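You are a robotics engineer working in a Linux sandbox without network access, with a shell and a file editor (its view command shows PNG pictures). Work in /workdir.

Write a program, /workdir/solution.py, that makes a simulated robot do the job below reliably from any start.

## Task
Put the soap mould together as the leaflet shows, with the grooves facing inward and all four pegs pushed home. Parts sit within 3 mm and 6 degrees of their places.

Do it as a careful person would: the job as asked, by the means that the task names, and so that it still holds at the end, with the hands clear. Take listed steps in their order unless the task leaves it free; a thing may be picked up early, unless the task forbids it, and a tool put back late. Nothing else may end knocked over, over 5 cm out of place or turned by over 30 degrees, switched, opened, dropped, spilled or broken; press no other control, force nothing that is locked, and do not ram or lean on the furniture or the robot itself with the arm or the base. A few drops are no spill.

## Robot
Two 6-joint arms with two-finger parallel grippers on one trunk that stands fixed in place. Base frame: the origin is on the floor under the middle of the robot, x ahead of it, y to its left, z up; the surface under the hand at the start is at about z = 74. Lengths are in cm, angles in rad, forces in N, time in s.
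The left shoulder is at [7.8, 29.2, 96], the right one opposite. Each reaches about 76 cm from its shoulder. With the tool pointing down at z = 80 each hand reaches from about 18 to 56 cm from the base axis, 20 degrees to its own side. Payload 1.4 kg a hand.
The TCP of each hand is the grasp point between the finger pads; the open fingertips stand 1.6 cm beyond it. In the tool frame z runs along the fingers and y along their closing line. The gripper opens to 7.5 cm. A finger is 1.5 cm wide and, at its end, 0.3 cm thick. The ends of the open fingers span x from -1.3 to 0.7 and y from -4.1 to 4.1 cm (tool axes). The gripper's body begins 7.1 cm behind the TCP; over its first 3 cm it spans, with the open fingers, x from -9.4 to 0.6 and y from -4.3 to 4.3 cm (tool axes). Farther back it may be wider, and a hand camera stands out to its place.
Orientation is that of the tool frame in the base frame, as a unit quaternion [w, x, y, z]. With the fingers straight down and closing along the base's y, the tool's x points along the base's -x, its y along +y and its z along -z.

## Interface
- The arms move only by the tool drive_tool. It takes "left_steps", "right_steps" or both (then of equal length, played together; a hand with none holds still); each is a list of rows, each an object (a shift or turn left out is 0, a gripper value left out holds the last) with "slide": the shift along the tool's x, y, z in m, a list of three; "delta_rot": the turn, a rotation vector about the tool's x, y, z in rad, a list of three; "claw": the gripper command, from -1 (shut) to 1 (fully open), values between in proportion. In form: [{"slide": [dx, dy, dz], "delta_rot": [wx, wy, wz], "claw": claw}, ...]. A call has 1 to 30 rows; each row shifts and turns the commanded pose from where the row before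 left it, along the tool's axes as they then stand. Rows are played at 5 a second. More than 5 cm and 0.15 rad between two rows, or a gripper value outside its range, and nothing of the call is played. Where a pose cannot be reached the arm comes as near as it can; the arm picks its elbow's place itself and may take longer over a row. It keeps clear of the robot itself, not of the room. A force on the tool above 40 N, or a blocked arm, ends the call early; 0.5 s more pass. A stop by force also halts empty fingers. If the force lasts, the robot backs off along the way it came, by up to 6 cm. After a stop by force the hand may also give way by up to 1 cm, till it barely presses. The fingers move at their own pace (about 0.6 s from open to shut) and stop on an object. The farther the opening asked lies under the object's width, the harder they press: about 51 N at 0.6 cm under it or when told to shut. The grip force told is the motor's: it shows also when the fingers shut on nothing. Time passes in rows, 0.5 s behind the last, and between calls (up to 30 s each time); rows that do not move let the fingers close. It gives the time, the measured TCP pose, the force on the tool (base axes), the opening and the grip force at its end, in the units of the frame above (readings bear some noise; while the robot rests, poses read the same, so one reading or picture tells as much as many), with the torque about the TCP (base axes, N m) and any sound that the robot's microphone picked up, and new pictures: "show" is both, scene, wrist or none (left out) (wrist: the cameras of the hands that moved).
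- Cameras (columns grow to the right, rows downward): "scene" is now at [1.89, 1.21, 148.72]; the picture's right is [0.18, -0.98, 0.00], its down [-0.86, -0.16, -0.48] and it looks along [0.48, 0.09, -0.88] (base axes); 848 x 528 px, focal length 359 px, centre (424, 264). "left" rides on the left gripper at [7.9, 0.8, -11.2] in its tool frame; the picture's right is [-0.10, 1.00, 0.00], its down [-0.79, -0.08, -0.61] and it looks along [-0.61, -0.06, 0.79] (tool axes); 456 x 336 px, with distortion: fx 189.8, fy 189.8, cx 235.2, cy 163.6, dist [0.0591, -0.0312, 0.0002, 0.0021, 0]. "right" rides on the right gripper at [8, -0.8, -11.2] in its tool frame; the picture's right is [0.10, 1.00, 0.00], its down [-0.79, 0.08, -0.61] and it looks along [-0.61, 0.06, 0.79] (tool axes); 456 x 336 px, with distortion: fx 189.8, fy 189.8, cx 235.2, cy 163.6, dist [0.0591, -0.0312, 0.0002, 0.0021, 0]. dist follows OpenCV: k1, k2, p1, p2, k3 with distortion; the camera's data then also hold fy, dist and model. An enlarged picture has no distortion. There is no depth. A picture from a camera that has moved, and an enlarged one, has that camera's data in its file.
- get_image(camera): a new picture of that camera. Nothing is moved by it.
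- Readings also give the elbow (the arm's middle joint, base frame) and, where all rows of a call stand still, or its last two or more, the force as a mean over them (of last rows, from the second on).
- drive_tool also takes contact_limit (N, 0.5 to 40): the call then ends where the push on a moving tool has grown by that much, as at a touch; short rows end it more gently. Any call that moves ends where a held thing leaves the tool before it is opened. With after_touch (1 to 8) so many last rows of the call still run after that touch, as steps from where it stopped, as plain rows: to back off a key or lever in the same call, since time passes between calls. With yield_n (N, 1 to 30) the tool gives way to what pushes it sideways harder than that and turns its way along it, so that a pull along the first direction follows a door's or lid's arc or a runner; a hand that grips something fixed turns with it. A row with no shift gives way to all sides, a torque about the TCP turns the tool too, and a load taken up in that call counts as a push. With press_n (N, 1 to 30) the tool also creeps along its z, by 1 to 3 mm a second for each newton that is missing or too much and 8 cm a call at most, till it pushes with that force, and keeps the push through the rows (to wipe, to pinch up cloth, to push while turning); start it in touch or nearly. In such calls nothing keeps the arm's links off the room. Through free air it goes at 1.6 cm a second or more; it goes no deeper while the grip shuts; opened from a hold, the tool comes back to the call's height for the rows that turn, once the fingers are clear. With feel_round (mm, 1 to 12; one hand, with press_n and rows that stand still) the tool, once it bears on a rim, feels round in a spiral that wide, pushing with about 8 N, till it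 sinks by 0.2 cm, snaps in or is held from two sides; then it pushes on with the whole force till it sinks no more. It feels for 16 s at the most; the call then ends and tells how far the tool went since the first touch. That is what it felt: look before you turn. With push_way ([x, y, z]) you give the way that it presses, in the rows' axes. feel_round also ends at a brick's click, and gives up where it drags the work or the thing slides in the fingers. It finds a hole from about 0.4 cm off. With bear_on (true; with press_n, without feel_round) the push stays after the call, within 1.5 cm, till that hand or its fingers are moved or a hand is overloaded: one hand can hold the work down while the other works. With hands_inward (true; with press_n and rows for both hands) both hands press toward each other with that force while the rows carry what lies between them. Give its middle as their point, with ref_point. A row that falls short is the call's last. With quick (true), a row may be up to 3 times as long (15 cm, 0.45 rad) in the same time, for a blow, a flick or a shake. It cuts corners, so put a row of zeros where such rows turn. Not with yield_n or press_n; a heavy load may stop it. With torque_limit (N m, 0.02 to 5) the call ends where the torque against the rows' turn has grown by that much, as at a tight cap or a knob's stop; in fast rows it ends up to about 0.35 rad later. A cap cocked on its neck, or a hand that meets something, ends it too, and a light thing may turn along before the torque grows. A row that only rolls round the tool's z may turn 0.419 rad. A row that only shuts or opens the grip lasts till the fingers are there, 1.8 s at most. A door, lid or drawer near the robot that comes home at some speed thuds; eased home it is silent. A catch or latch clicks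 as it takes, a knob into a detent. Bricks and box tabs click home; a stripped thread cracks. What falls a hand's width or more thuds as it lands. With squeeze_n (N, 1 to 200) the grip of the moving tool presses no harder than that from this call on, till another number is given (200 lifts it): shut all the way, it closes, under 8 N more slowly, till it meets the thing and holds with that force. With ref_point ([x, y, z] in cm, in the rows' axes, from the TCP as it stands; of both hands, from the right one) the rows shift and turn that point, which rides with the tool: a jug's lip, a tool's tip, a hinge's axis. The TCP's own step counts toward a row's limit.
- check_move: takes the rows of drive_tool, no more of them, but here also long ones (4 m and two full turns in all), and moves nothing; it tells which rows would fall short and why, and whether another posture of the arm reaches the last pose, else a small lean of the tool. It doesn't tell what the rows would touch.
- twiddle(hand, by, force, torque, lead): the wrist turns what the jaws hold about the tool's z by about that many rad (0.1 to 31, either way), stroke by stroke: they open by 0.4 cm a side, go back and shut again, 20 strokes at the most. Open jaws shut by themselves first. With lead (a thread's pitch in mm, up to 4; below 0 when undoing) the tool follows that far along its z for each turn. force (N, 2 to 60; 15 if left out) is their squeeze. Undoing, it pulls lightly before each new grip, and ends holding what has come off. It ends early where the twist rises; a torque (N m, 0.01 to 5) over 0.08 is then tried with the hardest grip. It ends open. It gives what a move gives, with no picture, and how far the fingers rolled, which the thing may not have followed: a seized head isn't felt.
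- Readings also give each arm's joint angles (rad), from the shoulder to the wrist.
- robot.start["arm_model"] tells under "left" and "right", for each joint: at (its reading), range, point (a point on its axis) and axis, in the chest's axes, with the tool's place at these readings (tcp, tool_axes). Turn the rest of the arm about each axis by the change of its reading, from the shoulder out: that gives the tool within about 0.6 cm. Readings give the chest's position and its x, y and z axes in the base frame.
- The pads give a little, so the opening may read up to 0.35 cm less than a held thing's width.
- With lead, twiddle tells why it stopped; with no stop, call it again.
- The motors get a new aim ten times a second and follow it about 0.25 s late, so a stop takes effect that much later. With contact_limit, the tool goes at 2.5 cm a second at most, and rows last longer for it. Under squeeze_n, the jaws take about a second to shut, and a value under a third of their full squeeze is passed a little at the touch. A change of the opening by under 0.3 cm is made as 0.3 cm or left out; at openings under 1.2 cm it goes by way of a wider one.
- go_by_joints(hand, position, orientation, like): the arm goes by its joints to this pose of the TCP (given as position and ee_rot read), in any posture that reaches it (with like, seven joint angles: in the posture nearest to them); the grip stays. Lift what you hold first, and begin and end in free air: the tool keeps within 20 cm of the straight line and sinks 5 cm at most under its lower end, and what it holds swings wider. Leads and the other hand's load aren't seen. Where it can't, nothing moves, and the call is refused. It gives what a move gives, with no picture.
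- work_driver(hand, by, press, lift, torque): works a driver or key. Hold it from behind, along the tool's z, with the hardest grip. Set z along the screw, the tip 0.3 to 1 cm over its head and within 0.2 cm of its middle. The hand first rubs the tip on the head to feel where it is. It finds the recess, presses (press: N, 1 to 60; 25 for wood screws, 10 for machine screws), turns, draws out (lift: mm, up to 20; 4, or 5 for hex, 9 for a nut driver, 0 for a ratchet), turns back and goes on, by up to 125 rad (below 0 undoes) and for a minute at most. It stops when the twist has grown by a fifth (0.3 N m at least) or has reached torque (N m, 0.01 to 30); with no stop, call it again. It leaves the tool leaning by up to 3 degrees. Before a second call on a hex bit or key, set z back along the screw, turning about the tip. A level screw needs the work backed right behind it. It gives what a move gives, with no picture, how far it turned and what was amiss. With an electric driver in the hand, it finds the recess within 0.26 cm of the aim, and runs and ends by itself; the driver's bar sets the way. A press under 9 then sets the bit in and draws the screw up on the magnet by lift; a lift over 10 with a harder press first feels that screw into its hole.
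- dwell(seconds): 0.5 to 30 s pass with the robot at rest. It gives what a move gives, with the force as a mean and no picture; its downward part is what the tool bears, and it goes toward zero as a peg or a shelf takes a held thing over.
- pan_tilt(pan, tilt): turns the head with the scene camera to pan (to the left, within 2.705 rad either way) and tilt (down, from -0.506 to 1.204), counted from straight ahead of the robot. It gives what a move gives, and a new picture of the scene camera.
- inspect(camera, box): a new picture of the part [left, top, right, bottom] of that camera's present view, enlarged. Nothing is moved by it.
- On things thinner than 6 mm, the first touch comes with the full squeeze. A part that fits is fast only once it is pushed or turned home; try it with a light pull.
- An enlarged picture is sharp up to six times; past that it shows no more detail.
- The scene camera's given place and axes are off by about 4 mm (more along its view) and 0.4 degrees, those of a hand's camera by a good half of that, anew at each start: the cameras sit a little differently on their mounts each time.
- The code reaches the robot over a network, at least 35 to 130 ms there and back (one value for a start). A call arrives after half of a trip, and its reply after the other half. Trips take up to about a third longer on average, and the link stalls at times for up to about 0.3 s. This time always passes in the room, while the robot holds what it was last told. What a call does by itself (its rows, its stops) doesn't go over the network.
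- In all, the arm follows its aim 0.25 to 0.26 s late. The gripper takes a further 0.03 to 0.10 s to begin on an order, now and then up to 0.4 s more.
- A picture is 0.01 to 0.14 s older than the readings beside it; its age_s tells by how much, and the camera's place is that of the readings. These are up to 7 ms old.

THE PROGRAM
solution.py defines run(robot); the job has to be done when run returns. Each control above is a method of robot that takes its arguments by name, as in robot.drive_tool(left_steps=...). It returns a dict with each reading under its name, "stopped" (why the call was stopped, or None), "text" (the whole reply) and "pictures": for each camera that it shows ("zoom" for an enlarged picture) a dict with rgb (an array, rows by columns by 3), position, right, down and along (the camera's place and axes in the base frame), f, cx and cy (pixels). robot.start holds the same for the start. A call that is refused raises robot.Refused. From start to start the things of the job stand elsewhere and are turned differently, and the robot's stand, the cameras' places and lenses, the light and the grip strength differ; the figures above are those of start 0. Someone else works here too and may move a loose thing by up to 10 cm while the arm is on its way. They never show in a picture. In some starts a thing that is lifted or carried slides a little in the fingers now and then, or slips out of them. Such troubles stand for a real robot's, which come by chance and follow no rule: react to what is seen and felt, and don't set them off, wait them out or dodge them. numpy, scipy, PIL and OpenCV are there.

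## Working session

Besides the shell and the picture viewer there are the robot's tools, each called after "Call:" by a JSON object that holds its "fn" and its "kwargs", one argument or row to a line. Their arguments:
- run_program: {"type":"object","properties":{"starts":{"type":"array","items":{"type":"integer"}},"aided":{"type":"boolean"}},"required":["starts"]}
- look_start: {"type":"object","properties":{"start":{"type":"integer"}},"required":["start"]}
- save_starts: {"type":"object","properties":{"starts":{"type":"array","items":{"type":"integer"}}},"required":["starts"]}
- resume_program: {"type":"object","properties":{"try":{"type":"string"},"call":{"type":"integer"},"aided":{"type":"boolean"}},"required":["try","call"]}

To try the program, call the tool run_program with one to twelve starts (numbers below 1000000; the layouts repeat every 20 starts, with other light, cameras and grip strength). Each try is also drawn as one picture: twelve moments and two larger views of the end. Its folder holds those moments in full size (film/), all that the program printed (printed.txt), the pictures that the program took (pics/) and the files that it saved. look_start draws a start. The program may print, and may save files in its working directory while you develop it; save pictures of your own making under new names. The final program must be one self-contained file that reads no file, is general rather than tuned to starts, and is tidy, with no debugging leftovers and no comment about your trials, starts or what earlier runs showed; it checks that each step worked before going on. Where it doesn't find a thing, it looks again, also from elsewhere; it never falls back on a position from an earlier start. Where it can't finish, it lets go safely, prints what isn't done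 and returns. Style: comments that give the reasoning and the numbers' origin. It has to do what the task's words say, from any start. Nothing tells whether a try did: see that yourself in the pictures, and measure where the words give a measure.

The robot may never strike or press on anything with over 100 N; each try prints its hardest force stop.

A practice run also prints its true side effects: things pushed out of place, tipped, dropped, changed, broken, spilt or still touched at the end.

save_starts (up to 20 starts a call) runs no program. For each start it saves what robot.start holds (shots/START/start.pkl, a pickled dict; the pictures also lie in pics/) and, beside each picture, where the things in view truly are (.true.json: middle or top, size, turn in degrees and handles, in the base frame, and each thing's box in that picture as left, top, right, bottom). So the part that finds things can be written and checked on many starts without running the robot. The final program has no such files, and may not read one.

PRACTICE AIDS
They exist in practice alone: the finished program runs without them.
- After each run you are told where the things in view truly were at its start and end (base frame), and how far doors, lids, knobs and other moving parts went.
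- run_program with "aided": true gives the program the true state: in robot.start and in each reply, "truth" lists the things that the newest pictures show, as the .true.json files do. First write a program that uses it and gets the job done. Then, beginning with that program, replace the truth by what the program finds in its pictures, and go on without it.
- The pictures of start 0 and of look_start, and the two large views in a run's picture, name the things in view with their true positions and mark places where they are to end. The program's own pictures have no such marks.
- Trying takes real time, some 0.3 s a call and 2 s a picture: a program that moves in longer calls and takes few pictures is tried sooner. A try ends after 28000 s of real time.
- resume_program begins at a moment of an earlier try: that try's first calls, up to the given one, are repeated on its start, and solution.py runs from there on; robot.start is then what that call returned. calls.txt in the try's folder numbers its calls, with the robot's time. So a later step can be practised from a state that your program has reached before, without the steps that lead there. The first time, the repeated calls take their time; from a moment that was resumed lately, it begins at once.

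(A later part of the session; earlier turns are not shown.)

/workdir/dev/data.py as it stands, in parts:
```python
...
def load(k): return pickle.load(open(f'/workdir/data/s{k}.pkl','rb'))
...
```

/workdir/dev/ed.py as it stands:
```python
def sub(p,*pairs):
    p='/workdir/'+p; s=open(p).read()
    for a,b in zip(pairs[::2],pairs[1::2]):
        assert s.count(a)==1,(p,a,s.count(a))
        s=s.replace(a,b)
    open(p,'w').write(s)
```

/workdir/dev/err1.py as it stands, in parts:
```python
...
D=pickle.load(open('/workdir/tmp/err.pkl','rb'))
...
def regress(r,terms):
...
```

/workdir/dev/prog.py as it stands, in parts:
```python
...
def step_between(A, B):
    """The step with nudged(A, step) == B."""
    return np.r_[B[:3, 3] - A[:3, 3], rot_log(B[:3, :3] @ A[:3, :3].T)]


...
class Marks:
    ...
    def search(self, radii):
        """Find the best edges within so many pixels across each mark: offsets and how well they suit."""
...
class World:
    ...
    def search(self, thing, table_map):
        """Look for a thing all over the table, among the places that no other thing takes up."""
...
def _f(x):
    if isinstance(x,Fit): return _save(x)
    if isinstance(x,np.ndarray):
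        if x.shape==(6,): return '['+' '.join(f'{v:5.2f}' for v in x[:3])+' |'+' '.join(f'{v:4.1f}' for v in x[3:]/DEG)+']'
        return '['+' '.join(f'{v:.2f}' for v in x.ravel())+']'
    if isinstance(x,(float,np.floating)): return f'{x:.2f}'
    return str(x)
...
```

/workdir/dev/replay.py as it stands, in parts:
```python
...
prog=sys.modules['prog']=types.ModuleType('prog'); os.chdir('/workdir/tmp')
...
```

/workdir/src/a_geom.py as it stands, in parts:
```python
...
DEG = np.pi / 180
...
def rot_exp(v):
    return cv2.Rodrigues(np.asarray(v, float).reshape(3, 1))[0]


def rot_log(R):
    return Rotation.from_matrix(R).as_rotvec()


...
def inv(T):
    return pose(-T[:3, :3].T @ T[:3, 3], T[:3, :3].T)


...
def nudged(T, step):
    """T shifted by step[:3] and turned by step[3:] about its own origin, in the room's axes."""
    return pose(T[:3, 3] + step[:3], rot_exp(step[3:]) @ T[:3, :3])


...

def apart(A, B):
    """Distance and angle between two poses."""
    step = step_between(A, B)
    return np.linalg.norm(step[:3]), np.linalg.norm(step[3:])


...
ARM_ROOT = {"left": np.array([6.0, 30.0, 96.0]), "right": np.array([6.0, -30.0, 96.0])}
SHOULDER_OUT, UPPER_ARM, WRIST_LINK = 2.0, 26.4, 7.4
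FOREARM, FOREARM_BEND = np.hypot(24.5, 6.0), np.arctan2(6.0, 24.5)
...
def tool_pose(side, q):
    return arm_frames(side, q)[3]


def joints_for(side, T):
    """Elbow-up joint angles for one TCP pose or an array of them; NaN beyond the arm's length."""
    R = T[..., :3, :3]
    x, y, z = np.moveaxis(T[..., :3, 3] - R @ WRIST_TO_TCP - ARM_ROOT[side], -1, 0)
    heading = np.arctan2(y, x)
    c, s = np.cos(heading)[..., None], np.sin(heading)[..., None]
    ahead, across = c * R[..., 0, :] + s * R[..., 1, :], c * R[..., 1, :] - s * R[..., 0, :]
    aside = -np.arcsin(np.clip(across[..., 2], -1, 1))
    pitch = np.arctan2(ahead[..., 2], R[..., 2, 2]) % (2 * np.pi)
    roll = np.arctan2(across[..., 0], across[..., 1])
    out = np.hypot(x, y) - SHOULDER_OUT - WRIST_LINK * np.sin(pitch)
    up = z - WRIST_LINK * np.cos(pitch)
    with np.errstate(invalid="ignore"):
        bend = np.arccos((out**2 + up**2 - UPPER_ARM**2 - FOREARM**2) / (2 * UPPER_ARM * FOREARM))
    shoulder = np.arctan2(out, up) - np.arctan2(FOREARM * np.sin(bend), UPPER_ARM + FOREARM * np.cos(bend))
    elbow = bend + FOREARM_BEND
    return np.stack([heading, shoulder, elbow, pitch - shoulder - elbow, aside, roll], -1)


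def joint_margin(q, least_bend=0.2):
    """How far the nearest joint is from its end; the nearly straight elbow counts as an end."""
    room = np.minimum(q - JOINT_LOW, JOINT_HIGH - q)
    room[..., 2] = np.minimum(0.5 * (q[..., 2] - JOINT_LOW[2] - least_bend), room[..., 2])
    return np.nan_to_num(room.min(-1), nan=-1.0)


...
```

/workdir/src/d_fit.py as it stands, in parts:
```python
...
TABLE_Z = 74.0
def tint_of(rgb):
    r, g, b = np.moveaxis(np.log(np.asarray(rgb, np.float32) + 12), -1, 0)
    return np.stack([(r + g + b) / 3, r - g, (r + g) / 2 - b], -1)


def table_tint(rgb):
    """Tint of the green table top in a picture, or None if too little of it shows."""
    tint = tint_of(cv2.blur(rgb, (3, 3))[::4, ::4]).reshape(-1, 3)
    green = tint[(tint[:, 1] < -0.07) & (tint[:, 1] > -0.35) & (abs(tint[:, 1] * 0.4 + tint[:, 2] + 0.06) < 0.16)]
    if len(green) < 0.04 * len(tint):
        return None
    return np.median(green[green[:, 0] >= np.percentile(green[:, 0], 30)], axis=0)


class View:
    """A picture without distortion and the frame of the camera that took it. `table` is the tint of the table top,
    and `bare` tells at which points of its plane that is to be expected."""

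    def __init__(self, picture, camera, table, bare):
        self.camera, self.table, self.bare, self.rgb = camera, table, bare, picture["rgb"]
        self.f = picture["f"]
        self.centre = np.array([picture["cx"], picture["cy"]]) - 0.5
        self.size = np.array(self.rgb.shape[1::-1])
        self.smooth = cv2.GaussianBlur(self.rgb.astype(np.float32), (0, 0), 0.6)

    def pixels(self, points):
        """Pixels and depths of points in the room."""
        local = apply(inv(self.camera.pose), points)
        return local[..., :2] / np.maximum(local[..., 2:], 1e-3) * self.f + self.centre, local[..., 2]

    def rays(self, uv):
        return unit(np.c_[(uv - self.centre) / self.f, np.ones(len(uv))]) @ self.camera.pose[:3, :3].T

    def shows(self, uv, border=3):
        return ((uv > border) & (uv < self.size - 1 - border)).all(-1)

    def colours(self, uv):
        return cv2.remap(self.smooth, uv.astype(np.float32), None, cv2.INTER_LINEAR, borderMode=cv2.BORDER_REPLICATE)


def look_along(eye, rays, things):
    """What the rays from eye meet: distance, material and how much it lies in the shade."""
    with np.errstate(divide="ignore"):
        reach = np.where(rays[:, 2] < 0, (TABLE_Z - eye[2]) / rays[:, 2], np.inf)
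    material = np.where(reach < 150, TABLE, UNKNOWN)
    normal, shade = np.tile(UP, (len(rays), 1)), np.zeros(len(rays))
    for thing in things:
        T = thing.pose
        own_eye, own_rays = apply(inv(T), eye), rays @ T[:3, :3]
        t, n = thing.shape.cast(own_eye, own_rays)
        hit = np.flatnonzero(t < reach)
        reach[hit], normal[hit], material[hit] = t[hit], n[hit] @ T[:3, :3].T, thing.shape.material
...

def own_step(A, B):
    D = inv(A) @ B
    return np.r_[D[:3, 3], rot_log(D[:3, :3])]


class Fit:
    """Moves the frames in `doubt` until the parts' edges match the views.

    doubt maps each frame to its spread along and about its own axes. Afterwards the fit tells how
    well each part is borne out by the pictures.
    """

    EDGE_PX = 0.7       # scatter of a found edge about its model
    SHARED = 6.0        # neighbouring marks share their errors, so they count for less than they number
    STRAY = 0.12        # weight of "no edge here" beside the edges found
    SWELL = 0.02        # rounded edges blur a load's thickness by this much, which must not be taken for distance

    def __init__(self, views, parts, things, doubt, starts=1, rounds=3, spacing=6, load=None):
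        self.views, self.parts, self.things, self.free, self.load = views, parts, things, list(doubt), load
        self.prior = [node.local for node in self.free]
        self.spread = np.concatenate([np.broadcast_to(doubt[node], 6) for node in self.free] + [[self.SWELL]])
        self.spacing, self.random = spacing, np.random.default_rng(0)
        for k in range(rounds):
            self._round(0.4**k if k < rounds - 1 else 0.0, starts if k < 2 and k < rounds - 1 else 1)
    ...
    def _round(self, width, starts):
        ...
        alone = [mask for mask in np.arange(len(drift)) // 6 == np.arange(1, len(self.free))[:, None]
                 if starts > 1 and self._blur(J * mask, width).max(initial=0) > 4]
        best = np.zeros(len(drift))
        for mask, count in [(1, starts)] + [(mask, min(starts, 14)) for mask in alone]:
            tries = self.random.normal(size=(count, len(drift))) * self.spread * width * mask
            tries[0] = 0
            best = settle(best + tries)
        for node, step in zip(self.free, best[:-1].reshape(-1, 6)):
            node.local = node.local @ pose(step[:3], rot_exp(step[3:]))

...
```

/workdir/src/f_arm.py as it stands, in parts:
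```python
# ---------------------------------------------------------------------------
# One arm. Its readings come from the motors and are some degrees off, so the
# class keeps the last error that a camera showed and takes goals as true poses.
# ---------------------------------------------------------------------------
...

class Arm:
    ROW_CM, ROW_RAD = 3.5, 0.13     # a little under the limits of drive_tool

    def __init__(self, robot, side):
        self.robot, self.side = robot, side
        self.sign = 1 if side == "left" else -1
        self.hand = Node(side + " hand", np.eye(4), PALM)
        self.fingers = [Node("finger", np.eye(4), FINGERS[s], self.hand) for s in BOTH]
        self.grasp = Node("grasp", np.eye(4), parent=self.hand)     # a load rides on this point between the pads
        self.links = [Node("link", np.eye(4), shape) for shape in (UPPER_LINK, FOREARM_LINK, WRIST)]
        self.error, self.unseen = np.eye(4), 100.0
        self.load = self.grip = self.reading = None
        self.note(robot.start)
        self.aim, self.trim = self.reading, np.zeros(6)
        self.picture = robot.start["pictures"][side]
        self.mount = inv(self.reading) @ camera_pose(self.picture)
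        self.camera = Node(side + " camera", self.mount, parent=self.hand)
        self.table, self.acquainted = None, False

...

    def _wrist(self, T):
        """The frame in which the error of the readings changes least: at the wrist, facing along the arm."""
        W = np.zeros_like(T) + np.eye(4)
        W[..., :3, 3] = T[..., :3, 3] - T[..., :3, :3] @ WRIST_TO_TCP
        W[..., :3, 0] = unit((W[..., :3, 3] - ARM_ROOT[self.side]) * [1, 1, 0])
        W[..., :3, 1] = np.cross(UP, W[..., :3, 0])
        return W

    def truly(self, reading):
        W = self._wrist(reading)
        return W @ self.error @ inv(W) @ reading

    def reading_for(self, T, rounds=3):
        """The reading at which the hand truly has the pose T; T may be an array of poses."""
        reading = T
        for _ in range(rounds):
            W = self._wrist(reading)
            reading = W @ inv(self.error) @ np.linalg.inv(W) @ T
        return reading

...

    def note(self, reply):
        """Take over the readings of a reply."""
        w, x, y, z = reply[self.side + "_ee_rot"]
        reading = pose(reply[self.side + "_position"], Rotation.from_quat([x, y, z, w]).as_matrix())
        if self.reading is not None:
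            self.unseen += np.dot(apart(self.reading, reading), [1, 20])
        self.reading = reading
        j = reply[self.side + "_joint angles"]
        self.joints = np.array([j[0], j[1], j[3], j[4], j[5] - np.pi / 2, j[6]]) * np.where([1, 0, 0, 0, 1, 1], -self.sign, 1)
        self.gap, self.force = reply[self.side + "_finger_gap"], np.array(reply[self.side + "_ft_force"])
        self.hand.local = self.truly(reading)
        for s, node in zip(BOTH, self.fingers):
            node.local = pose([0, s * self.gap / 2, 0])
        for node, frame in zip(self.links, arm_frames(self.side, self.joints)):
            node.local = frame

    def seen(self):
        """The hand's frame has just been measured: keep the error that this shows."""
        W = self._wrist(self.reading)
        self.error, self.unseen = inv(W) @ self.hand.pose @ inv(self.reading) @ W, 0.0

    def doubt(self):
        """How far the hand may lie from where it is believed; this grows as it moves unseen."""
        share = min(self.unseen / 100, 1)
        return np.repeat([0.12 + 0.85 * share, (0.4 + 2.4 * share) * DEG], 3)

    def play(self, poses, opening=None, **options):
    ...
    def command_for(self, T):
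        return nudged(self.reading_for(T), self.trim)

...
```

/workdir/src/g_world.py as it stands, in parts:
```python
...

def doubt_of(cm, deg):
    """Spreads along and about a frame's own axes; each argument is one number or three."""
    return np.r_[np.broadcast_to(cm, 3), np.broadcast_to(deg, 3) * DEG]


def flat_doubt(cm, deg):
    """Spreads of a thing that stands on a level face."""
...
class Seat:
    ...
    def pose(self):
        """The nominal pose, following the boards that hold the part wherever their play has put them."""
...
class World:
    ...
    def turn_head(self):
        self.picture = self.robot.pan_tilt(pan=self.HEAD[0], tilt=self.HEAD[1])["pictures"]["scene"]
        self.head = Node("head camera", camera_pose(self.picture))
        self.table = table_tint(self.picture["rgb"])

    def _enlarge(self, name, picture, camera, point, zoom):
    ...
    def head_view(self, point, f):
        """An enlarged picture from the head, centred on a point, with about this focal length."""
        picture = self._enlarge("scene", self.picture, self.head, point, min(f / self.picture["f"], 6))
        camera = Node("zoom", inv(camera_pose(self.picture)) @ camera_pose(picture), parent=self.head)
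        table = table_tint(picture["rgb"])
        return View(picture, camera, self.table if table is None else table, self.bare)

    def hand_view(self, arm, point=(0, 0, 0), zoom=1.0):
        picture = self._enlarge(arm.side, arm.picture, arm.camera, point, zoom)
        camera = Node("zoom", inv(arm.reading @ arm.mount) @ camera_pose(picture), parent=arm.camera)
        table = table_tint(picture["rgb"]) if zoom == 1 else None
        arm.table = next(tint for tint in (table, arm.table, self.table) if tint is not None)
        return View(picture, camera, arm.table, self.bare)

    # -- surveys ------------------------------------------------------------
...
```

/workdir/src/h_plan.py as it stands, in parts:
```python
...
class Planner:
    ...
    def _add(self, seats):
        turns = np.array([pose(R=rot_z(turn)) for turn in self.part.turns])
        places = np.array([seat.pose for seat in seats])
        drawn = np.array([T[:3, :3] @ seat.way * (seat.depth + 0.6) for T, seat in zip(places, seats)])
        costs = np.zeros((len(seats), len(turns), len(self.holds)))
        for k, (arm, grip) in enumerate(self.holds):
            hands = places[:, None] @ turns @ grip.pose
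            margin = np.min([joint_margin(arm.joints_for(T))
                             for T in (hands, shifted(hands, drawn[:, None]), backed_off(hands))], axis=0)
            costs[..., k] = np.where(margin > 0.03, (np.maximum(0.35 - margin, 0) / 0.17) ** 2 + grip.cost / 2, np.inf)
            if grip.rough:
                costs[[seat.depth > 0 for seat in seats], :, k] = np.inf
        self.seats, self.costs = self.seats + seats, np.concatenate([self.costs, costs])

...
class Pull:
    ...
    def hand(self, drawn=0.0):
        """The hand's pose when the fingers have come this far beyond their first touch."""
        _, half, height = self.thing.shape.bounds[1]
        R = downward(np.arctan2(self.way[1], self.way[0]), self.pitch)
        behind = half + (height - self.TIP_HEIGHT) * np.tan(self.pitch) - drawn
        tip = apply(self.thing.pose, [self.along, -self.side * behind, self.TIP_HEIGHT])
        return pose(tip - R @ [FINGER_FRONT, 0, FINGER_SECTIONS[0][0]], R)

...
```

```bash
cd /workdir && cat > dev/err2.py <<'EOF'
import sys
sys.path.insert(0,'/workdir/dev')
from err1 import *
np.set_printoptions(precision=2,suppress=True,linewidth=200)
terms=sys.argv[1].split(',')
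TH=[]
for run,rows in D.items():
    for side in('left','right'):
        R=[r for r in rows if r['side']==side and r['sup']>0.3 and r['unseen']>12]
        if len(R)<15: continue
        X=[regress(r,terms) for r in R]; sp=X[0][1]; y=np.array([step_between(r['reading'],r['true']) for r in R]); w=1/np.r_[[.1]*3,[.25*DEG]*3]
        A=np.vstack([x[0]*w[:,None] for x in X]); b=(y*w).ravel()
        th=np.linalg.solve(A.T@A+np.diag(sp**-2.),A.T@b); TH.append(th/np.where(sp<0.1,DEG,1))
        e=(b-A@th).reshape(-1,6)/w; k=abs(e[:,:3]).max(1).argmax()
        if abs(e[k,:3]).max()>0.4: print('outlier',run,R[k]['n'],prog._f(e[k]))
TH=np.array(TH); print('mean',TH.mean(0)); print('std ',TH.std(0))
E=[];E0=[]
for run,rows in D.items():
    for side in('left','right'):
        R=[r for r in rows if r['side']==side and r['sup']>0.3]
        if len(R)<8: continue
        sp=regress(R[0],terms)[1]; N=np.diag(sp**-2.); g=np.zeros(len(sp)); w=1/np.r_[[.1]*3,[.25*DEG]*3]; k=0
        for r in R:
            X=regress(r,terms)[0]; y=step_between(r['reading'],r['true']); C=np.linalg.inv(N)
            if r['unseen']>30:
                E.append((k,*(y-X@C@g),*np.sqrt(np.diag(X@C@X.T)))); E0.append(step_between(r['pred'],r['true'])); k+=1
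            s=min(r['unseen']/30,1)
            A=X*w[:,None]; N=N+s*A.T@A; g=g+s*A.T@(y*w)
E=np.array(E);E0=np.array(E0)
for lo,hi in((0,1),(1,2),(2,3),(3,5),(5,10),(10,99)):
    m=(E[:,0]>=lo)&(E[:,0]<hi); print(lo,m.sum(),'new',prog._f(np.sqrt((E[m,1:7]**2).mean(0))),'max',prog._f(abs(E[m,1:7]).max(0)),'sd',prog._f(np.sqrt((E[m,7:]**2).mean(0))),'old',prog._f(np.sqrt((E0[m]**2).mean(0))))
EOF
python dev/err2.py off,base,tool; python dev/err2.py off,base,tool,grav
```

```text
outlier 017_start24 104 [ 0.68 -0.29 -0.19 | 1.4  0.2 -0.1]
outlier 018_start26 59 [-0.26  0.42 -0.48 | 0.5  0.7  0.8]
outlier 018_start29 45 [-1.38 -1.39 -0.48 | 0.1  0.7 -1.9]
outlier 018_start31 5 [ 0.40  0.22 -0.42 |-0.1  0.5  0.1]
mean [-0.09  1.08 -0.01  0.8  -0.28  0.45  0.11  0.09 -0.14 -0.95 -0.08 -0.01 -0.    0.06 -0.01  0.07 -0.24  0.06]
std  [0.38 0.59 0.61 2.31 0.96 1.08 0.82 0.17 0.31 0.4  0.36 0.03 0.05 0.14 0.06 0.13 0.14 0.12]
0 22 new [ 0.64  0.64  0.20 | 1.5  2.0  1.9] max [ 1.49  1.63  0.46 | 3.1  4.5  6.5] sd [ 1.17  1.19  1.25 | 1.9  2.4  2.2] old [ 0.64  0.64  0.20 | 1.5  2.0  1.9]
1 22 new [ 0.32  0.37  0.29 | 0.5  0.4  0.3] max [ 0.92  1.18  0.77 | 1.2  1.0  0.7] sd [ 0.23  0.22  0.20 | 0.4  0.4  0.3] old [ 0.33  0.52  0.24 | 0.8  0.4  0.5]
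2 22 new [ 0.10  0.13  0.17 | 0.5  0.4  0.2] max [ 0.19  0.25  0.38 | 0.9  1.2  0.3] sd [ 0.20  0.18  0.16 | 0.4  0.4  0.2] old [ 0.31  0.69  0.26 | 0.7  0.7  0.4]
3 44 new [ 0.15  0.15  0.16 | 0.3  0.4  0.1] max [ 0.51  0.41  0.69 | 0.9  1.2  0.4] sd [ 0.15  0.14  0.12 | 0.3  0.3  0.1] old [ 0.40  0.61  0.29 | 0.9  0.5  0.4]
5 106 new [ 0.24  0.20  0.13 | 0.3  0.3  0.3] max [ 1.97  1.40  0.66 | 1.8  1.0  1.9] sd [ 0.09  0.08  0.07 | 0.2  0.2  0.1] old [ 0.49  0.74  0.33 | 0.8  0.7  0.4]
10 201 new [ 0.12  0.10  0.07 | 0.2  0.2  0.1] max [ 0.93  0.55  0.39 | 1.6  0.7  0.6] sd [ 0.05  0.04  0.04 | 0.1  0.1  0.1] old [ 0.44  0.71  0.27 | 0.9  0.6  0.3]
outlier 017_start24 104 [ 0.67 -0.24 -0.18 | 1.4  0.1 -0.2]
outlier 018_start29 45 [-1.27 -1.40 -0.29 | 0.0  0.4 -1.9]
outlier 018_start31 5 [ 0.44  0.21 -0.34 |-0.1  0.4  0.1]
mean [-0.09  0.45  0.16  0.96 -0.27  0.46  0.14  0.08 -0.13 -0.91 -0.08 -0.01 -0.01  0.04 -0.01 -0.04 -0.1   0.06  0.27 -0.19  0.51  0.97  0.01]
std  [0.38 0.96 0.75 2.31 0.94 1.08 0.82 0.15 0.31 0.41 0.39 0.03 0.04 0.14 0.06 0.15 0.12 0.12 0.25 0.79 0.3  0.6  0.04]
0 22 new [ 0.64  0.64  0.20 | 1.5  2.0  1.9] max [ 1.49  1.63  0.46 | 3.1  4.5  6.5] sd [ 1.45  1.28  1.96 | 2.3  3.3  2.2] old [ 0.64  0.64  0.20 | 1.5  2.0  1.9]
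1 22 new [ 0.34  0.40  0.48 | 0.5  0.4  0.3] max [ 0.92  1.34  1.34 | 1.4  1.0  0.7] sd [ 0.31  0.24  0.41 | 0.5  0.7  0.3] old [ 0.33  0.52  0.24 | 0.8  0.4  0.5]
2 22 new [ 0.10  0.13  0.20 | 0.5  0.3  0.1] max [ 0.19  0.24  0.50 | 1.2  0.9  0.3] sd [ 0.23  0.20  0.23 | 0.5  0.5  0.2] old [ 0.31  0.69  0.26 | 0.7  0.7  0.4]
3 44 new [ 0.16  0.15  0.14 | 0.3  0.3  0.1] max [ 0.56  0.35  0.40 | 0.9  0.9  0.3] sd [ 0.18  0.15  0.18 | 0.3  0.4  0.1] old [ 0.40  0.61  0.29 | 0.9  0.5  0.4]
5 106 new [ 0.24  0.20  0.11 | 0.3  0.3  0.3] max [ 1.98  1.39  0.65 | 1.4  1.0  1.9] sd [ 0.10  0.09  0.09 | 0.2  0.2  0.1] old [ 0.49  0.74  0.33 | 0.8  0.7  0.4]
10 201 new [ 0.12  0.10  0.06 | 0.2  0.2  0.1] max [ 0.98  0.58  0.33 | 1.7  0.6  0.5] sd [ 0.05  0.04  0.05 | 0.1  0.1  0.1] old [ 0.44  0.71  0.27 | 0.9  0.6  0.3]
```

```bash
cd /workdir && cat dev/stat2.py; python - <<'EOF'
import re,glob
for f in sorted(glob.glob('/workdir/runs/01[78]_start*/log.txt')):
    hop=0;name='';ev=[];first=False
    for l in open(f):
        if ' HOP ' in l: hop+=1; name=' '.join(l.split()[2:4]); first=True
        if 'no longer' in l: ev.append(f'{hop}:{name}:OUT')
        m=re.search(r'un (\d+) .* grasp \[(.*?)\|(.*?)\]',l)
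        if m and first:
            v=list(map(float,m[2].replace('-',' -').split())); first=False
            if abs(v[2])>0.2: ev.append(f'{hop}:{name}:{v[2]}')
    print(f.split('/')[-2],hop,ev)
EOF
```

```text
import re,glob,sys,numpy as np
# change of the grasp at the first look after each hop and summed over the hop, in level axes (along, up) and pitch
for f in sorted(sum([glob.glob(f'/workdir/runs/{r}_start*/log.txt') for r in sys.argv[1:]],[])):
    out=[];hop=None
    for l in open(f):
        m=re.search(r'HOP (\w)\w* ?(\w)?\w* (\d) (\w)\w+ at (\S+), heading (\d+), pitch (-?\d+)',l)
        if m: hop=m; n=0
        g=re.search(r'grasp \[(.*?)\|(.*?)\]',l)
        if g and hop:
            v=np.array((g[1]+' '+g[2]).replace('-',' -').split(),float); p=int(hop[7])*np.pi/180
            a,u=v[0]*np.cos(p)-v[2]*np.sin(p),-v[0]*np.sin(p)-v[2]*np.cos(p)
            if n<3 and (np.hypot(a,u)>0.2 or abs(v[4])>2): out.append(f'{hop[1]}{hop[2] or ""}{hop[3]}/{hop[7]}#{n}({a:.2f} {u:.2f} {v[4]:.1f})')
            n+=1
    print(f.split('/')[-2],' '.join(out))
017_start21 9 ['2:end board:0.49']
017_start22 20 ['11:peg 3:0.24', '16:short divider:0.36', '17:short divider:0.23', '19:batten 2:0.23']
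017_start23 15 ['2:end board:0.59', '5:side board:0.43']
017_start24 11 ['3:end board:0.65', '5:side board:OUT']
018_start25 12 []
018_start26 19 ['15:short divider:-0.25', '19:short divider:0.27']
018_start27 18 ['13:short divider:-0.21', '16:short divider:0.29', '17:short divider:0.22']
018_start28 13 ['3:end board:OUT', '4:end board:OUT']
018_start29 21 ['16:short divider:-0.23']
018_start30 0 []
018_start31 19 ['11:long divider:-0.24']
018_start32 3 ['1:end board:OUT']
```

```bash
cd /workdir && for r in 017_start24 018_start28; do grep -B2 "no longer" runs/$r/log.txt | cut -c1-200; done; grep -n "drive_tool" runs/018_start28/calls.txt | sed -n 1,3p | cut -c1-300
```

```text
 323    move l 2 gap 1.37 by [0.02 -0.01 0.76] lag [-0.09  0.01 -0.11 |-0.0 -0.0  0.1] F [0, 1, -2] 
 325    move l 23 gap 0.00 by [7.13 -22.64 10.46] lag [-6.97 22.75 -3.35 | 3.5  2.7 98.3] F [0, 0, 0] stopped in row 4 (left hand): the held thing left the tool; the commanded pose is now the measured
 325 TROUBLE the side board 2 is no longer in the left hand
 265    move r 2 gap 1.81 by [0.06 -0.05 0.80] lag [-0.04  0.07 -0.01 | 0.0  0.2  0.1] F [-2, -1, -1] 
 267    move r 12 gap 0.00 by [-5.85 12.94 10.41] lag [ 5.18 -10.99  0.08 | 0.8 -0.2  0.3] F [-1, 0, 0] stopped in row 8 (right hand): the held thing left the tool; the commanded pose is now the measu
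 267 TROUBLE the end board 2 is no longer in the right hand
--
 298    move r 2 gap 1.76 by [0.00 -0.00 0.80] lag [-0.08 -0.01 -0.21 |-0.1  0.2 -0.0] F [1, 1, -2] 
 299    move r 11 gap 0.00 by [-5.57 12.78 10.62] lag [ 5.60 -12.84 -3.59 | 0.5 -0.2  0.7] F [3, 2, 0] stopped in row 4 (right hand): the held thing left the tool; the commanded pose is now the measur
 299 TROUBLE the end board 2 is no longer in the right hand
1:1 4.4 s drive_tool
2:2 7.8 s drive_tool
10:10 31.9 s drive_tool
```

```bash
cd /workdir && ls runs/018_start32/pics | tail -30 | tr '\n' ' '; python - <<'EOF'
import glob,json
for f in sorted(glob.glob('/workdir/runs/018_start32/pics/*zoom*.json'))[:400]:
    d=json.load(open(f))
    n=int(f.split('/')[-1].split('_')[0])
    if 54<=n<=62: print(f.split('/')[-1],d.get('f'),d.get('along'))
EOF
```

```text
287_zoom.json 287_zoom.png 288_zoom.json 288_zoom.png 289_zoom.json 289_zoom.png 291_zoom.json 291_zoom.png 292_zoom.json 292_zoom.png 294_zoom.json 294_zoom.png 295_zoom.json 295_zoom.png 298_zoom.json 298_zoom.png 299_zoom.json 299_zoom.png 302_zoom.json 302_zoom.png 303_zoom.json 303_zoom.png 305_zoom.json 305_zoom.png 306_zoom.json 306_zoom.png 309_zoom.json 309_zoom.png 310_zoom.json 310_zoom.png 055_zoom.json 172.6 [0.9861, 0.1411, -0.0884]
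056_zoom.json 1299.8 [0.5349, 0.0643, -0.8424]
058_zoom.json 172.6 [0.9864, 0.1385, -0.0886]
059_zoom.json 1299.8 [0.5349, 0.0643, -0.8425]
```

```bash
cd /workdir && python - <<'EOF'
import glob,json,cv2,numpy as np
fs=[f for f in sorted(glob.glob('runs/018_start32/pics/*zoom.png')) if 60<=int(f.split('/')[-1][:3])<=72]
print([f[-12:] for f in fs])
im=[cv2.imread(f) for f in fs]; im=[cv2.resize(i,(565,352)) for i in im][:9]
while len(im)%3: im.append(im[0]*0)
cv2.imwrite('tmp/a.png',np.vstack([np.hstack(im[i:i+3]) for i in range(0,len(im),3)]))
EOF
```

```text
['067_zoom.png', '068_zoom.png', '069_zoom.png', '070_zoom.png', '071_zoom.png', '072_zoom.png']
```

View /workdir/tmp/a.png

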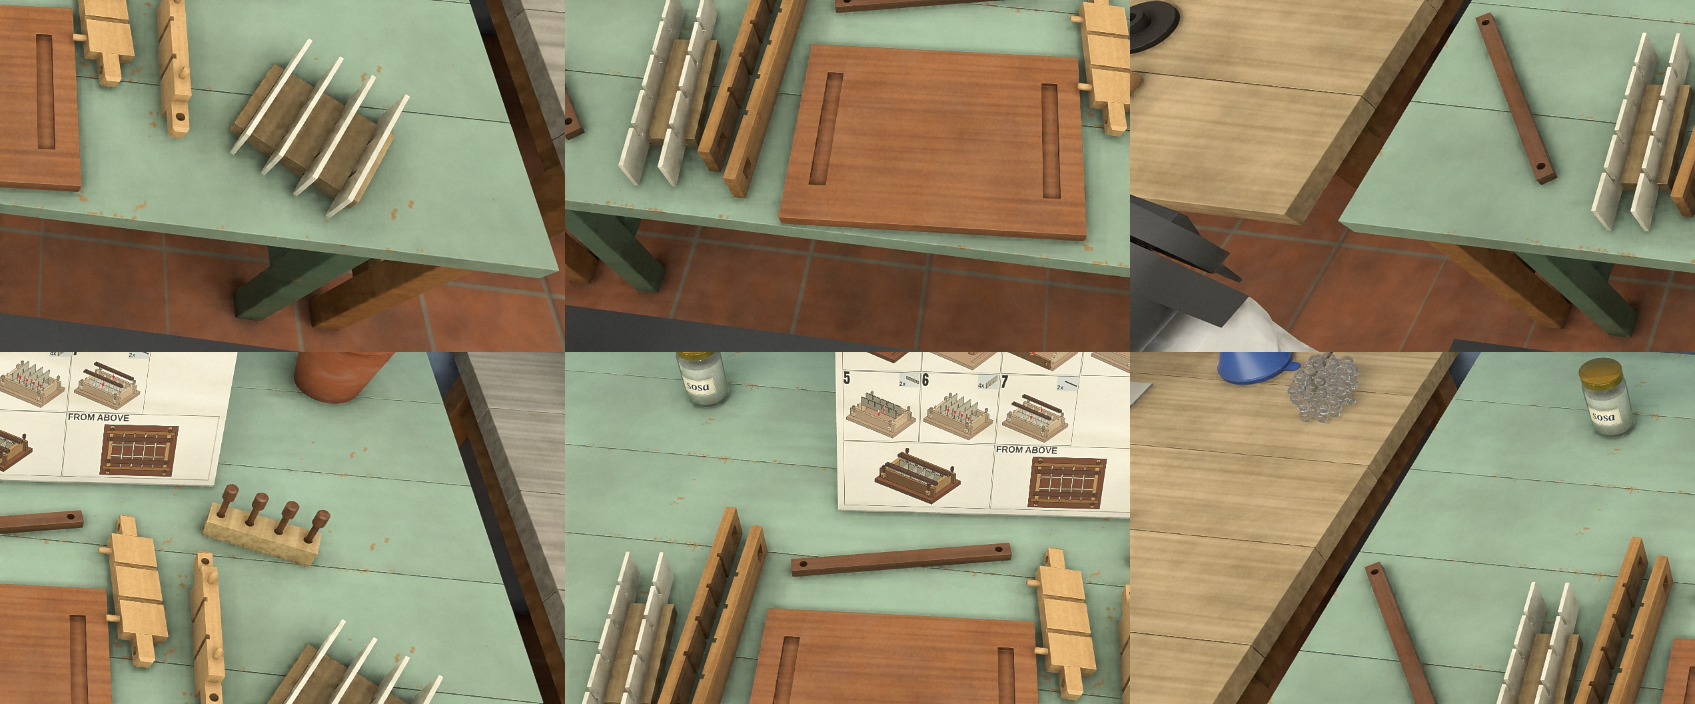

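```bash
cd /workdir && cp -r src src_018 && cat dev/ed.py && python - <<'EOF'
import sys; sys.path.insert(0,'dev')
from ed import sub
sub('src/a_geom.py',
'''def apart(A, B):''',
'''def stepped(step):
    """Where a step along and about a frame's own axes leads, seen from that frame."""
    return pose(step[:3], rot_exp(step[3:]))


def own_step(A, B):
    """The step with A @ stepped(step) == B."""
    return step_between(np.eye(4), inv(A) @ B)


def doubt_of(cm, deg):
    """Spreads along and about a frame's own axes; each argument is one number or three."""
    return np.r_[np.broadcast_to(cm, 3), np.broadcast_to(deg, 3) * DEG]


def apart(A, B):''',
'''    """Elbow-up joint angles for one TCP pose or an array of them; NaN beyond the arm's length."""''',
'''    """Elbow-up joint angles for one TCP pose or an array of them; beyond its length the arm is stretched out."""''',
'''    with np.errstate(invalid="ignore"):
        bend = np.arccos((out**2 + up**2 - UPPER_ARM**2 - FOREARM**2) / (2 * UPPER_ARM * FOREARM))
''','''    bend = np.arccos(np.clip((out**2 + up**2 - UPPER_ARM**2 - FOREARM**2) / (2 * UPPER_ARM * FOREARM), -1, 1))
''',
'''    return np.nan_to_num(room.min(-1), nan=-1.0)''','''    return room.min(-1)''')
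sub('src/d_fit.py',
'''def own_step(A, B):
    D = inv(A) @ B
    return np.r_[D[:3, 3], rot_log(D[:3, :3])]


''','',
'node.local = node.local @ pose(step[:3], rot_exp(step[3:]))','node.local = node.local @ stepped(step)',
'SWELL = 0.02  ','SWELL = 0.01  ',
'''def table_tint(rgb):
    """Tint of the green table top in a picture, or None if too little of it shows."""
    tint = tint_of(cv2.blur(rgb, (3, 3))[::4, ::4]).reshape(-1, 3)
    green = tint[(tint[:, 1] < -0.07) & (tint[:, 1] > -0.35) & (abs(tint[:, 1] * 0.4 + tint[:, 2] + 0.06) < 0.16)]
    if len(green) < 0.04 * len(tint):
        return None
    return np.median(green[green[:, 0] >= np.percentile(green[:, 0], 30)], axis=0)


class View:
    """A picture without distortion and the frame of the camera that took it. `table` is the tint of the table top,
    and `bare` tells at which points of its plane that is to be expected."""
''','''class View:
    """A picture without distortion and the frame of the camera that took it. `table` is the tint of the table top,
    and `bare` tells at which points of its plane that is to be expected."""
''',
'''        return cv2.remap(self.smooth, uv.astype(np.float32), None, cv2.INTER_LINEAR, borderMode=cv2.BORDER_REPLICATE)
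''','''        return cv2.remap(self.smooth, uv.astype(np.float32), None, cv2.INTER_LINEAR, borderMode=cv2.BORDER_REPLICATE)

    def measure_table(self):
        """Bring the table's tint up to date, if enough of the table shows."""
        if self.table is None:
            # Whatever a camera's colour cast, the table top is the greenest large face in the work area.
            uv = self.pixels(np.dstack([*np.meshgrid(np.arange(28, 72), np.arange(-40, 60)), np.full((100, 44), TABLE_Z)]))[0]
            tints = tint_of(self.colours(uv))[self.shows(uv)]
            self.table = np.median(tints[tints[:, 1] <= np.percentile(tints[:, 1], 25)], axis=0)
        tints = tint_of(cv2.blur(self.rgb, (3, 3))[::4, ::4]).reshape(-1, 3)
        like = tints[(abs(tints - self.table) < [0.8, 0.1, 0.13]).all(1)]
        if len(like) > 0.04 * len(tints):
            self.table = np.median(like[like[:, 0] >= np.percentile(like[:, 0], 30)], axis=0)
''')
sub('src/g_world.py',
'''def doubt_of(cm, deg):
    """Spreads along and about a frame's own axes; each argument is one number or three."""
    return np.r_[np.broadcast_to(cm, 3), np.broadcast_to(deg, 3) * DEG]


''','',
'''        self.table = table_tint(self.picture["rgb"])
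''','''        view = View(self.picture, self.head, None, self.bare)
        view.measure_table()
        self.table = view.table
''',
'''        table = table_tint(picture["rgb"])
        return View(picture, camera, self.table if table is None else table, self.bare)
''','''        view = View(picture, camera, self.table, self.bare)
        view.measure_table()
        return view
''',
'''        table = table_tint(picture["rgb"]) if zoom == 1 else None
        arm.table = next(tint for tint in (table, arm.table, self.table) if tint is not None)
        return View(picture, camera, arm.table, self.bare)
''','''        view = View(picture, camera, arm.table, self.bare)
        if zoom == 1:
            view.measure_table()
            arm.table = view.table
        return view
''')
s=open('src/f_arm.py').read()
a=s.index('    def _wrist(self, T):'); b=s.index('    def note(self, reply):')
s=s[:a]+s[b:]
open('src/f_arm.py','w').write(s)
sub('src/f_arm.py',
'''# One arm. Its readings come from the motors and are some degrees off, so the
# class keeps the last error that a camera showed and takes goals as true poses.''',
'''# One arm. Its readings come from the motors and are some degrees off, so it
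# learns their faults from the cameras and takes its goals as true poses.''',
'''class Arm:
''','''class Kinematics:
    """Where a hand truly is at given joint readings. The faults are the zeros of the six joints, the shoulder's
    place as the head camera sees it, and the hand's place on the wrist; they explain all but SCATTER."""

    SPREAD = np.r_[np.array([1, 1, 1, 2.5, 2, 2]) * DEG, doubt_of(0.7, 0.6), doubt_of(0.15, 0.3)]
    SCATTER = doubt_of(0.1, 0.25)

    def __init__(self, side):
        self.side, self.root = side, pose(ARM_ROOT[side])
        self.faults, self.knowledge = np.zeros(18), np.diag(self.SPREAD**-2.0)
        self.rest = np.eye(4)       # what the faults left unexplained at the last look

    def _ends(self, faults):
        return self.root @ stepped(faults[6:12]) @ inv(self.root), stepped(faults[12:]) @ self.rest

    def pose_at(self, q, change=0):
        faults = self.faults + change
        before, after = self._ends(faults)
        return before @ tool_pose(self.side, q + faults[:6]) @ after

    def joints_for(self, T):
        """The joint readings at which the hand truly has the pose T; T may be an array of poses."""
        before, after = self._ends(self.faults)
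        return joints_for(self.side, inv(before) @ T @ inv(after)) - self.faults[:6]

    def _slopes(self, q):
        T = self.pose_at(q)
        return np.array([own_step(T, self.pose_at(q, change)) for change in 1e-3 * np.eye(18)]).T / 1e-3

    def doubt(self, q):
        J = self._slopes(q)
        return np.sqrt(np.diag(J @ np.linalg.solve(self.knowledge, J.T)))

    def learn(self, q, T, weight):
        """A step of a Kalman filter; the more surprising the measured pose T is, the less it counts."""
        self.rest = np.eye(4)
        J, miss = self._slopes(q), own_step(self.pose_at(q), T)
        surprise = miss @ np.linalg.solve(J @ np.linalg.solve(self.knowledge, J.T) + np.diag(self.SCATTER**2), miss)
        gain = J.T / self.SCATTER**2 * weight / (1 + surprise / 20)
        self.knowledge += gain @ J
        self.faults += np.linalg.solve(self.knowledge, gain @ miss)
        self.rest = inv(self.pose_at(q)) @ T


class Arm:
''',
'''        self.error, self.unseen = np.eye(4), 100.0
''','''        self.model, self.unseen = Kinematics(side), 100.0
''',
'''        self.reading = reading
        j = reply[self.side + "_joint angles"]
        self.joints = np.array([j[0], j[1], j[3], j[4], j[5] - np.pi / 2, j[6]]) * np.where([1, 0, 0, 0, 1, 1], -self.sign, 1)
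''','''        self.reading, self.joints = reading, joints_for(self.side, reading)
''',
'self.hand.local = self.truly(reading)','self.hand.local = self.model.pose_at(self.joints)',
'''        """The hand's frame has just been measured: keep the error that this shows."""
        W = self._wrist(self.reading)
        self.error, self.unseen = inv(W) @ self.hand.pose @ inv(self.reading) @ W, 0.0
''','''        """The hand's frame has just been measured. Looks close together tell little that is new."""
        self.model.learn(self.joints, self.hand.pose, min(self.unseen / 30, 1) ** 2 * self.acquainted)
        self.unseen = 0.0
''',
'''        share = min(self.unseen / 100, 1)
        return np.repeat([0.12 + 0.85 * share, (0.4 + 2.4 * share) * DEG], 3)
''','''        return doubt_of(0.12, 0.4) + min(self.unseen / 60, 1) * (doubt_of(0.1, 0.2) + self.model.doubt(self.joints))
''',
'return nudged(self.reading_for(T), self.trim)','return nudged(tool_pose(self.side, self.model.joints_for(T)), self.trim)')
EOF
sed -i 's/arm\.joints_for(/arm.model.joints_for(/g' src/h_plan.py; grep -n "truly\|reading_for\|joints_for" src/h_plan.py src/i_hands.py src/j_job.py src/g_world.py
python - <<'EOF'
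import sys,pickle; sys.path.insert(0,'/workdir/dev')
from replay import *
D=pickle.load(open('/workdir/tmp/err.pkl','rb'))
R=sum(D.values(),[])
dq=np.array([joints_for(r['side'],r['reading'])-r['q'] for r in R]); print('ik vs joints max',abs(dq).max(0), np.percentile(abs(dq),99,axis=0))
print('fk(ik) max',max(apart(tool_pose(r['side'],joints_for(r['side'],r['reading'])),r['reading'])[0] for r in R), 'min bend',min(r['q'][2] for r in R)-FOREARM_BEND)
E=[]
for run,rows in D.items():
    for side in('left','right'):
        K=Kinematics(side);k=0
        for r in rows:
            if r['side']!=side: continue
            q=joints_for(side,r['reading']); un=r['unseen'] if k else 100
            d=doubt_of(0.12, 0.4) + min(un / 60, 1) * (doubt_of(0.1, 0.2) + K.doubt(q)); e=own_step(K.pose_at(q),r['true'])
            if un>30: E.append((k,*e,*(e/d))); k+=1
            if abs(e/d).max()>2.5: print(run,r['n'],int(un),r['sup'],r['load'],prog._f(e),prog._f(d))
            K.learn(q,r['true'],min(un/30,1)**2)
E=np.array(E)
for lo,hi in((0,1),(1,2),(2,3),(3,5),(5,10),(10,99)):
    m=(E[:,0]>=lo)&(E[:,0]<hi); print(lo,m.sum(),prog._f(np.sqrt((E[m,1:7]**2).mean(0))),np.sqrt((E[m,7:]**2).mean(0)))
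EOF
```

```text
def sub(p,*pairs):
    p='/workdir/'+p; s=open(p).read()
    for a,b in zip(pairs[::2],pairs[1::2]):
        assert s.count(a)==1,(p,a,s.count(a))
        s=s.replace(a,b)
    open(p,'w').write(s)
src/h_plan.py:142:            margin = np.min([joint_margin(arm.model.joints_for(T))
src/h_plan.py:231:        if joint_margin(self.arm.model.joints_for(np.array([start, shifted(start, UP * 3)]))).min() < 0.06 \
src/h_plan.py:236:            if joint_margin(self.arm.model.joints_for(hand)) < 0.06 or for_thing.room_for_hand(hand, FULL_OPENING) < 0.25 \
src/i_hands.py:25:        poses = arm.reading_for(shifted(np.tile(T, (len(rises), 1, 1)), np.outer(rises, UP)))
src/i_hands.py:26:        margin = joint_margin(joints_for(arm.side, poses), least_bend=0.12)
src/i_hands.py:41:            self._swing(arm, arm.truly(tool_pose(arm.side, self.PARKED * [arm.sign, 1, 1, 1, 1, 1])), None)
src/i_hands.py:47:        first, last = (joints_for(arm.side, T) for T in ends)
src/i_hands.py:56:            points = np.array([apply(arm.truly(tool_pose(arm.side, between(share, lift, fold))), outline)
src/i_hands.py:158:        """First look over the base: how far off the readings are, and where the camera truly sits on the hand."""
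src/i_hands.py:278:        self.go(arm, arm.truly(self.raised(arm, low, arm.hand.pose[2, 3] - low[2, 3] - 1.5)), low, row_cm=2.0)
ik vs joints max [0.   0.02 0.04 0.02 0.01 0.  ] [0.   0.   0.01 0.01 0.   0.  ]
fk(ik) max 4.269034910008165e-14 min bend 0.04382899213982688
017_start22 58 229 0.1 None [ 0.55 -2.61  1.26 | 1.9  0.1  0.5] [ 0.33  0.33  0.35 | 0.8  0.8  0.7]
017_start22 62 134 0.52 None [-0.71  2.64 -0.85 |-1.8 -0.0 -0.5] [ 0.33  0.33  0.34 | 0.8  0.8  0.7]
017_start22 66 8 0.36 side board [ 0.62  0.08 -0.10 |-0.1 -0.7 -0.2] [ 0.15  0.15  0.14 | 0.5  0.5  0.4]
017_start23 9 7 0.79 None [-0.42 -0.04 -0.13 | 0.0 -0.1  0.1] [ 0.15  0.15  0.14 | 0.4  0.4  0.4]
017_start24 103 40 0.8 None [-0.27 -0.54  0.05 |-1.0  0.8 -0.1] [ 0.22  0.21  0.22 | 0.6  0.6  0.6]
018_start26 59 55 0.37 side board [ 1.03 -0.50  0.20 | 0.4  0.8 -1.1] [ 0.31  0.29  0.28 | 0.7  0.7  0.7]
018_start26 60 5 0.34 side board [-0.75  0.28 -0.16 |-0.0 -0.2  0.9] [ 0.14  0.14  0.14 | 0.4  0.4  0.4]
018_start28 94 4 0.31 peg [-0.21  0.20 -0.38 |-0.5 -0.4  0.2] [ 0.13  0.13  0.13 | 0.4  0.4  0.4]
018_start28 95 2 0.31 peg [-0.24  0.19 -0.33 |-0.5 -0.0  0.2] [ 0.13  0.13  0.13 | 0.4  0.4  0.4]
018_start28 101 232 0.27 peg [ 0.55 -0.46  1.00 | 1.5  0.4 -0.4] [ 0.27  0.27  0.26 | 0.7  0.7  0.7]
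018_start28 111 125 0.11 None [ 1.83 -1.83 -0.52 |-0.8 -1.7 -0.3] [ 0.36  0.33  0.34 | 0.8  0.8  0.7]
018_start28 118 45 0.11 None [ 1.67 -0.04  1.25 |-1.1 -0.1  2.4] [ 0.30  0.27  0.28 | 0.7  0.7  0.6]
018_start28 125 44 0.1 None [ 1.56  0.09  1.17 |-1.0 -0.1  2.4] [ 0.28  0.26  0.26 | 0.7  0.7  0.6]
018_start29 45 61 0.36 side board [-1.14 -1.96  0.85 | 1.3 -0.2  1.8] [ 0.32  0.36  0.32 | 0.8  0.8  0.7]
018_start29 46 9 0.31 side board [ 0.36  0.53 -0.30 |-0.5  0.1 -0.6] [ 0.15  0.15  0.15 | 0.5  0.5  0.4]
018_start29 49 0 0.2 side board [ 0.06  0.49 -0.10 |-0.0  0.1  0.0] [ 0.12  0.12  0.12 | 0.4  0.4  0.4]
018_start29 57 2 0.26 side board [ 0.33  0.01 -0.11 |-0.2 -0.4  0.4] [ 0.13  0.13  0.13 | 0.4  0.4  0.4]
018_start29 58 3 0.32 None [ 0.17 -0.35 -0.02 | 0.7 -0.4  0.4] [ 0.13  0.13  0.13 | 0.4  0.4  0.4]
018_start31 6 6 0.71 None [ 0.25 -0.20 -0.55 | 0.1 -0.3  0.1] [ 0.15  0.14  0.14 | 0.4  0.4  0.4]
018_start31 14 3 0.58 None [ 0.01  0.08  0.38 | 0.0  0.1  0.0] [ 0.13  0.13  0.13 | 0.4  0.4  0.4]
018_start31 191 5 0.3 None [-0.23 -0.50 -0.16 |-0.3  0.0  0.2] [ 0.13  0.13  0.13 | 0.4  0.4  0.4]
0 22 [ 0.67  0.61  0.26 | 1.1  2.2  2.0] [0.4  0.41 0.2  0.39 0.63 0.67]
1 22 [ 0.30  0.17  0.26 | 0.4  0.5  0.1] [0.61 0.35 0.6  0.43 0.5  0.17]
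2 22 [ 0.19  0.14  0.20 | 0.3  0.5  0.3] [0.54 0.42 0.44 0.37 0.54 0.37]
3 44 [ 0.16  0.16  0.19 | 0.3  0.4  0.2] [0.45 0.5  0.53 0.39 0.46 0.24]
5 106 [ 0.21  0.43  0.20 | 0.4  0.3  0.3] [0.68 1.3  0.61 0.51 0.44 0.4 ]
10 209 [ 0.24  0.19  0.18 | 0.3  0.3  0.3] [0.8  0.7  0.71 0.47 0.4  0.5 ]
```

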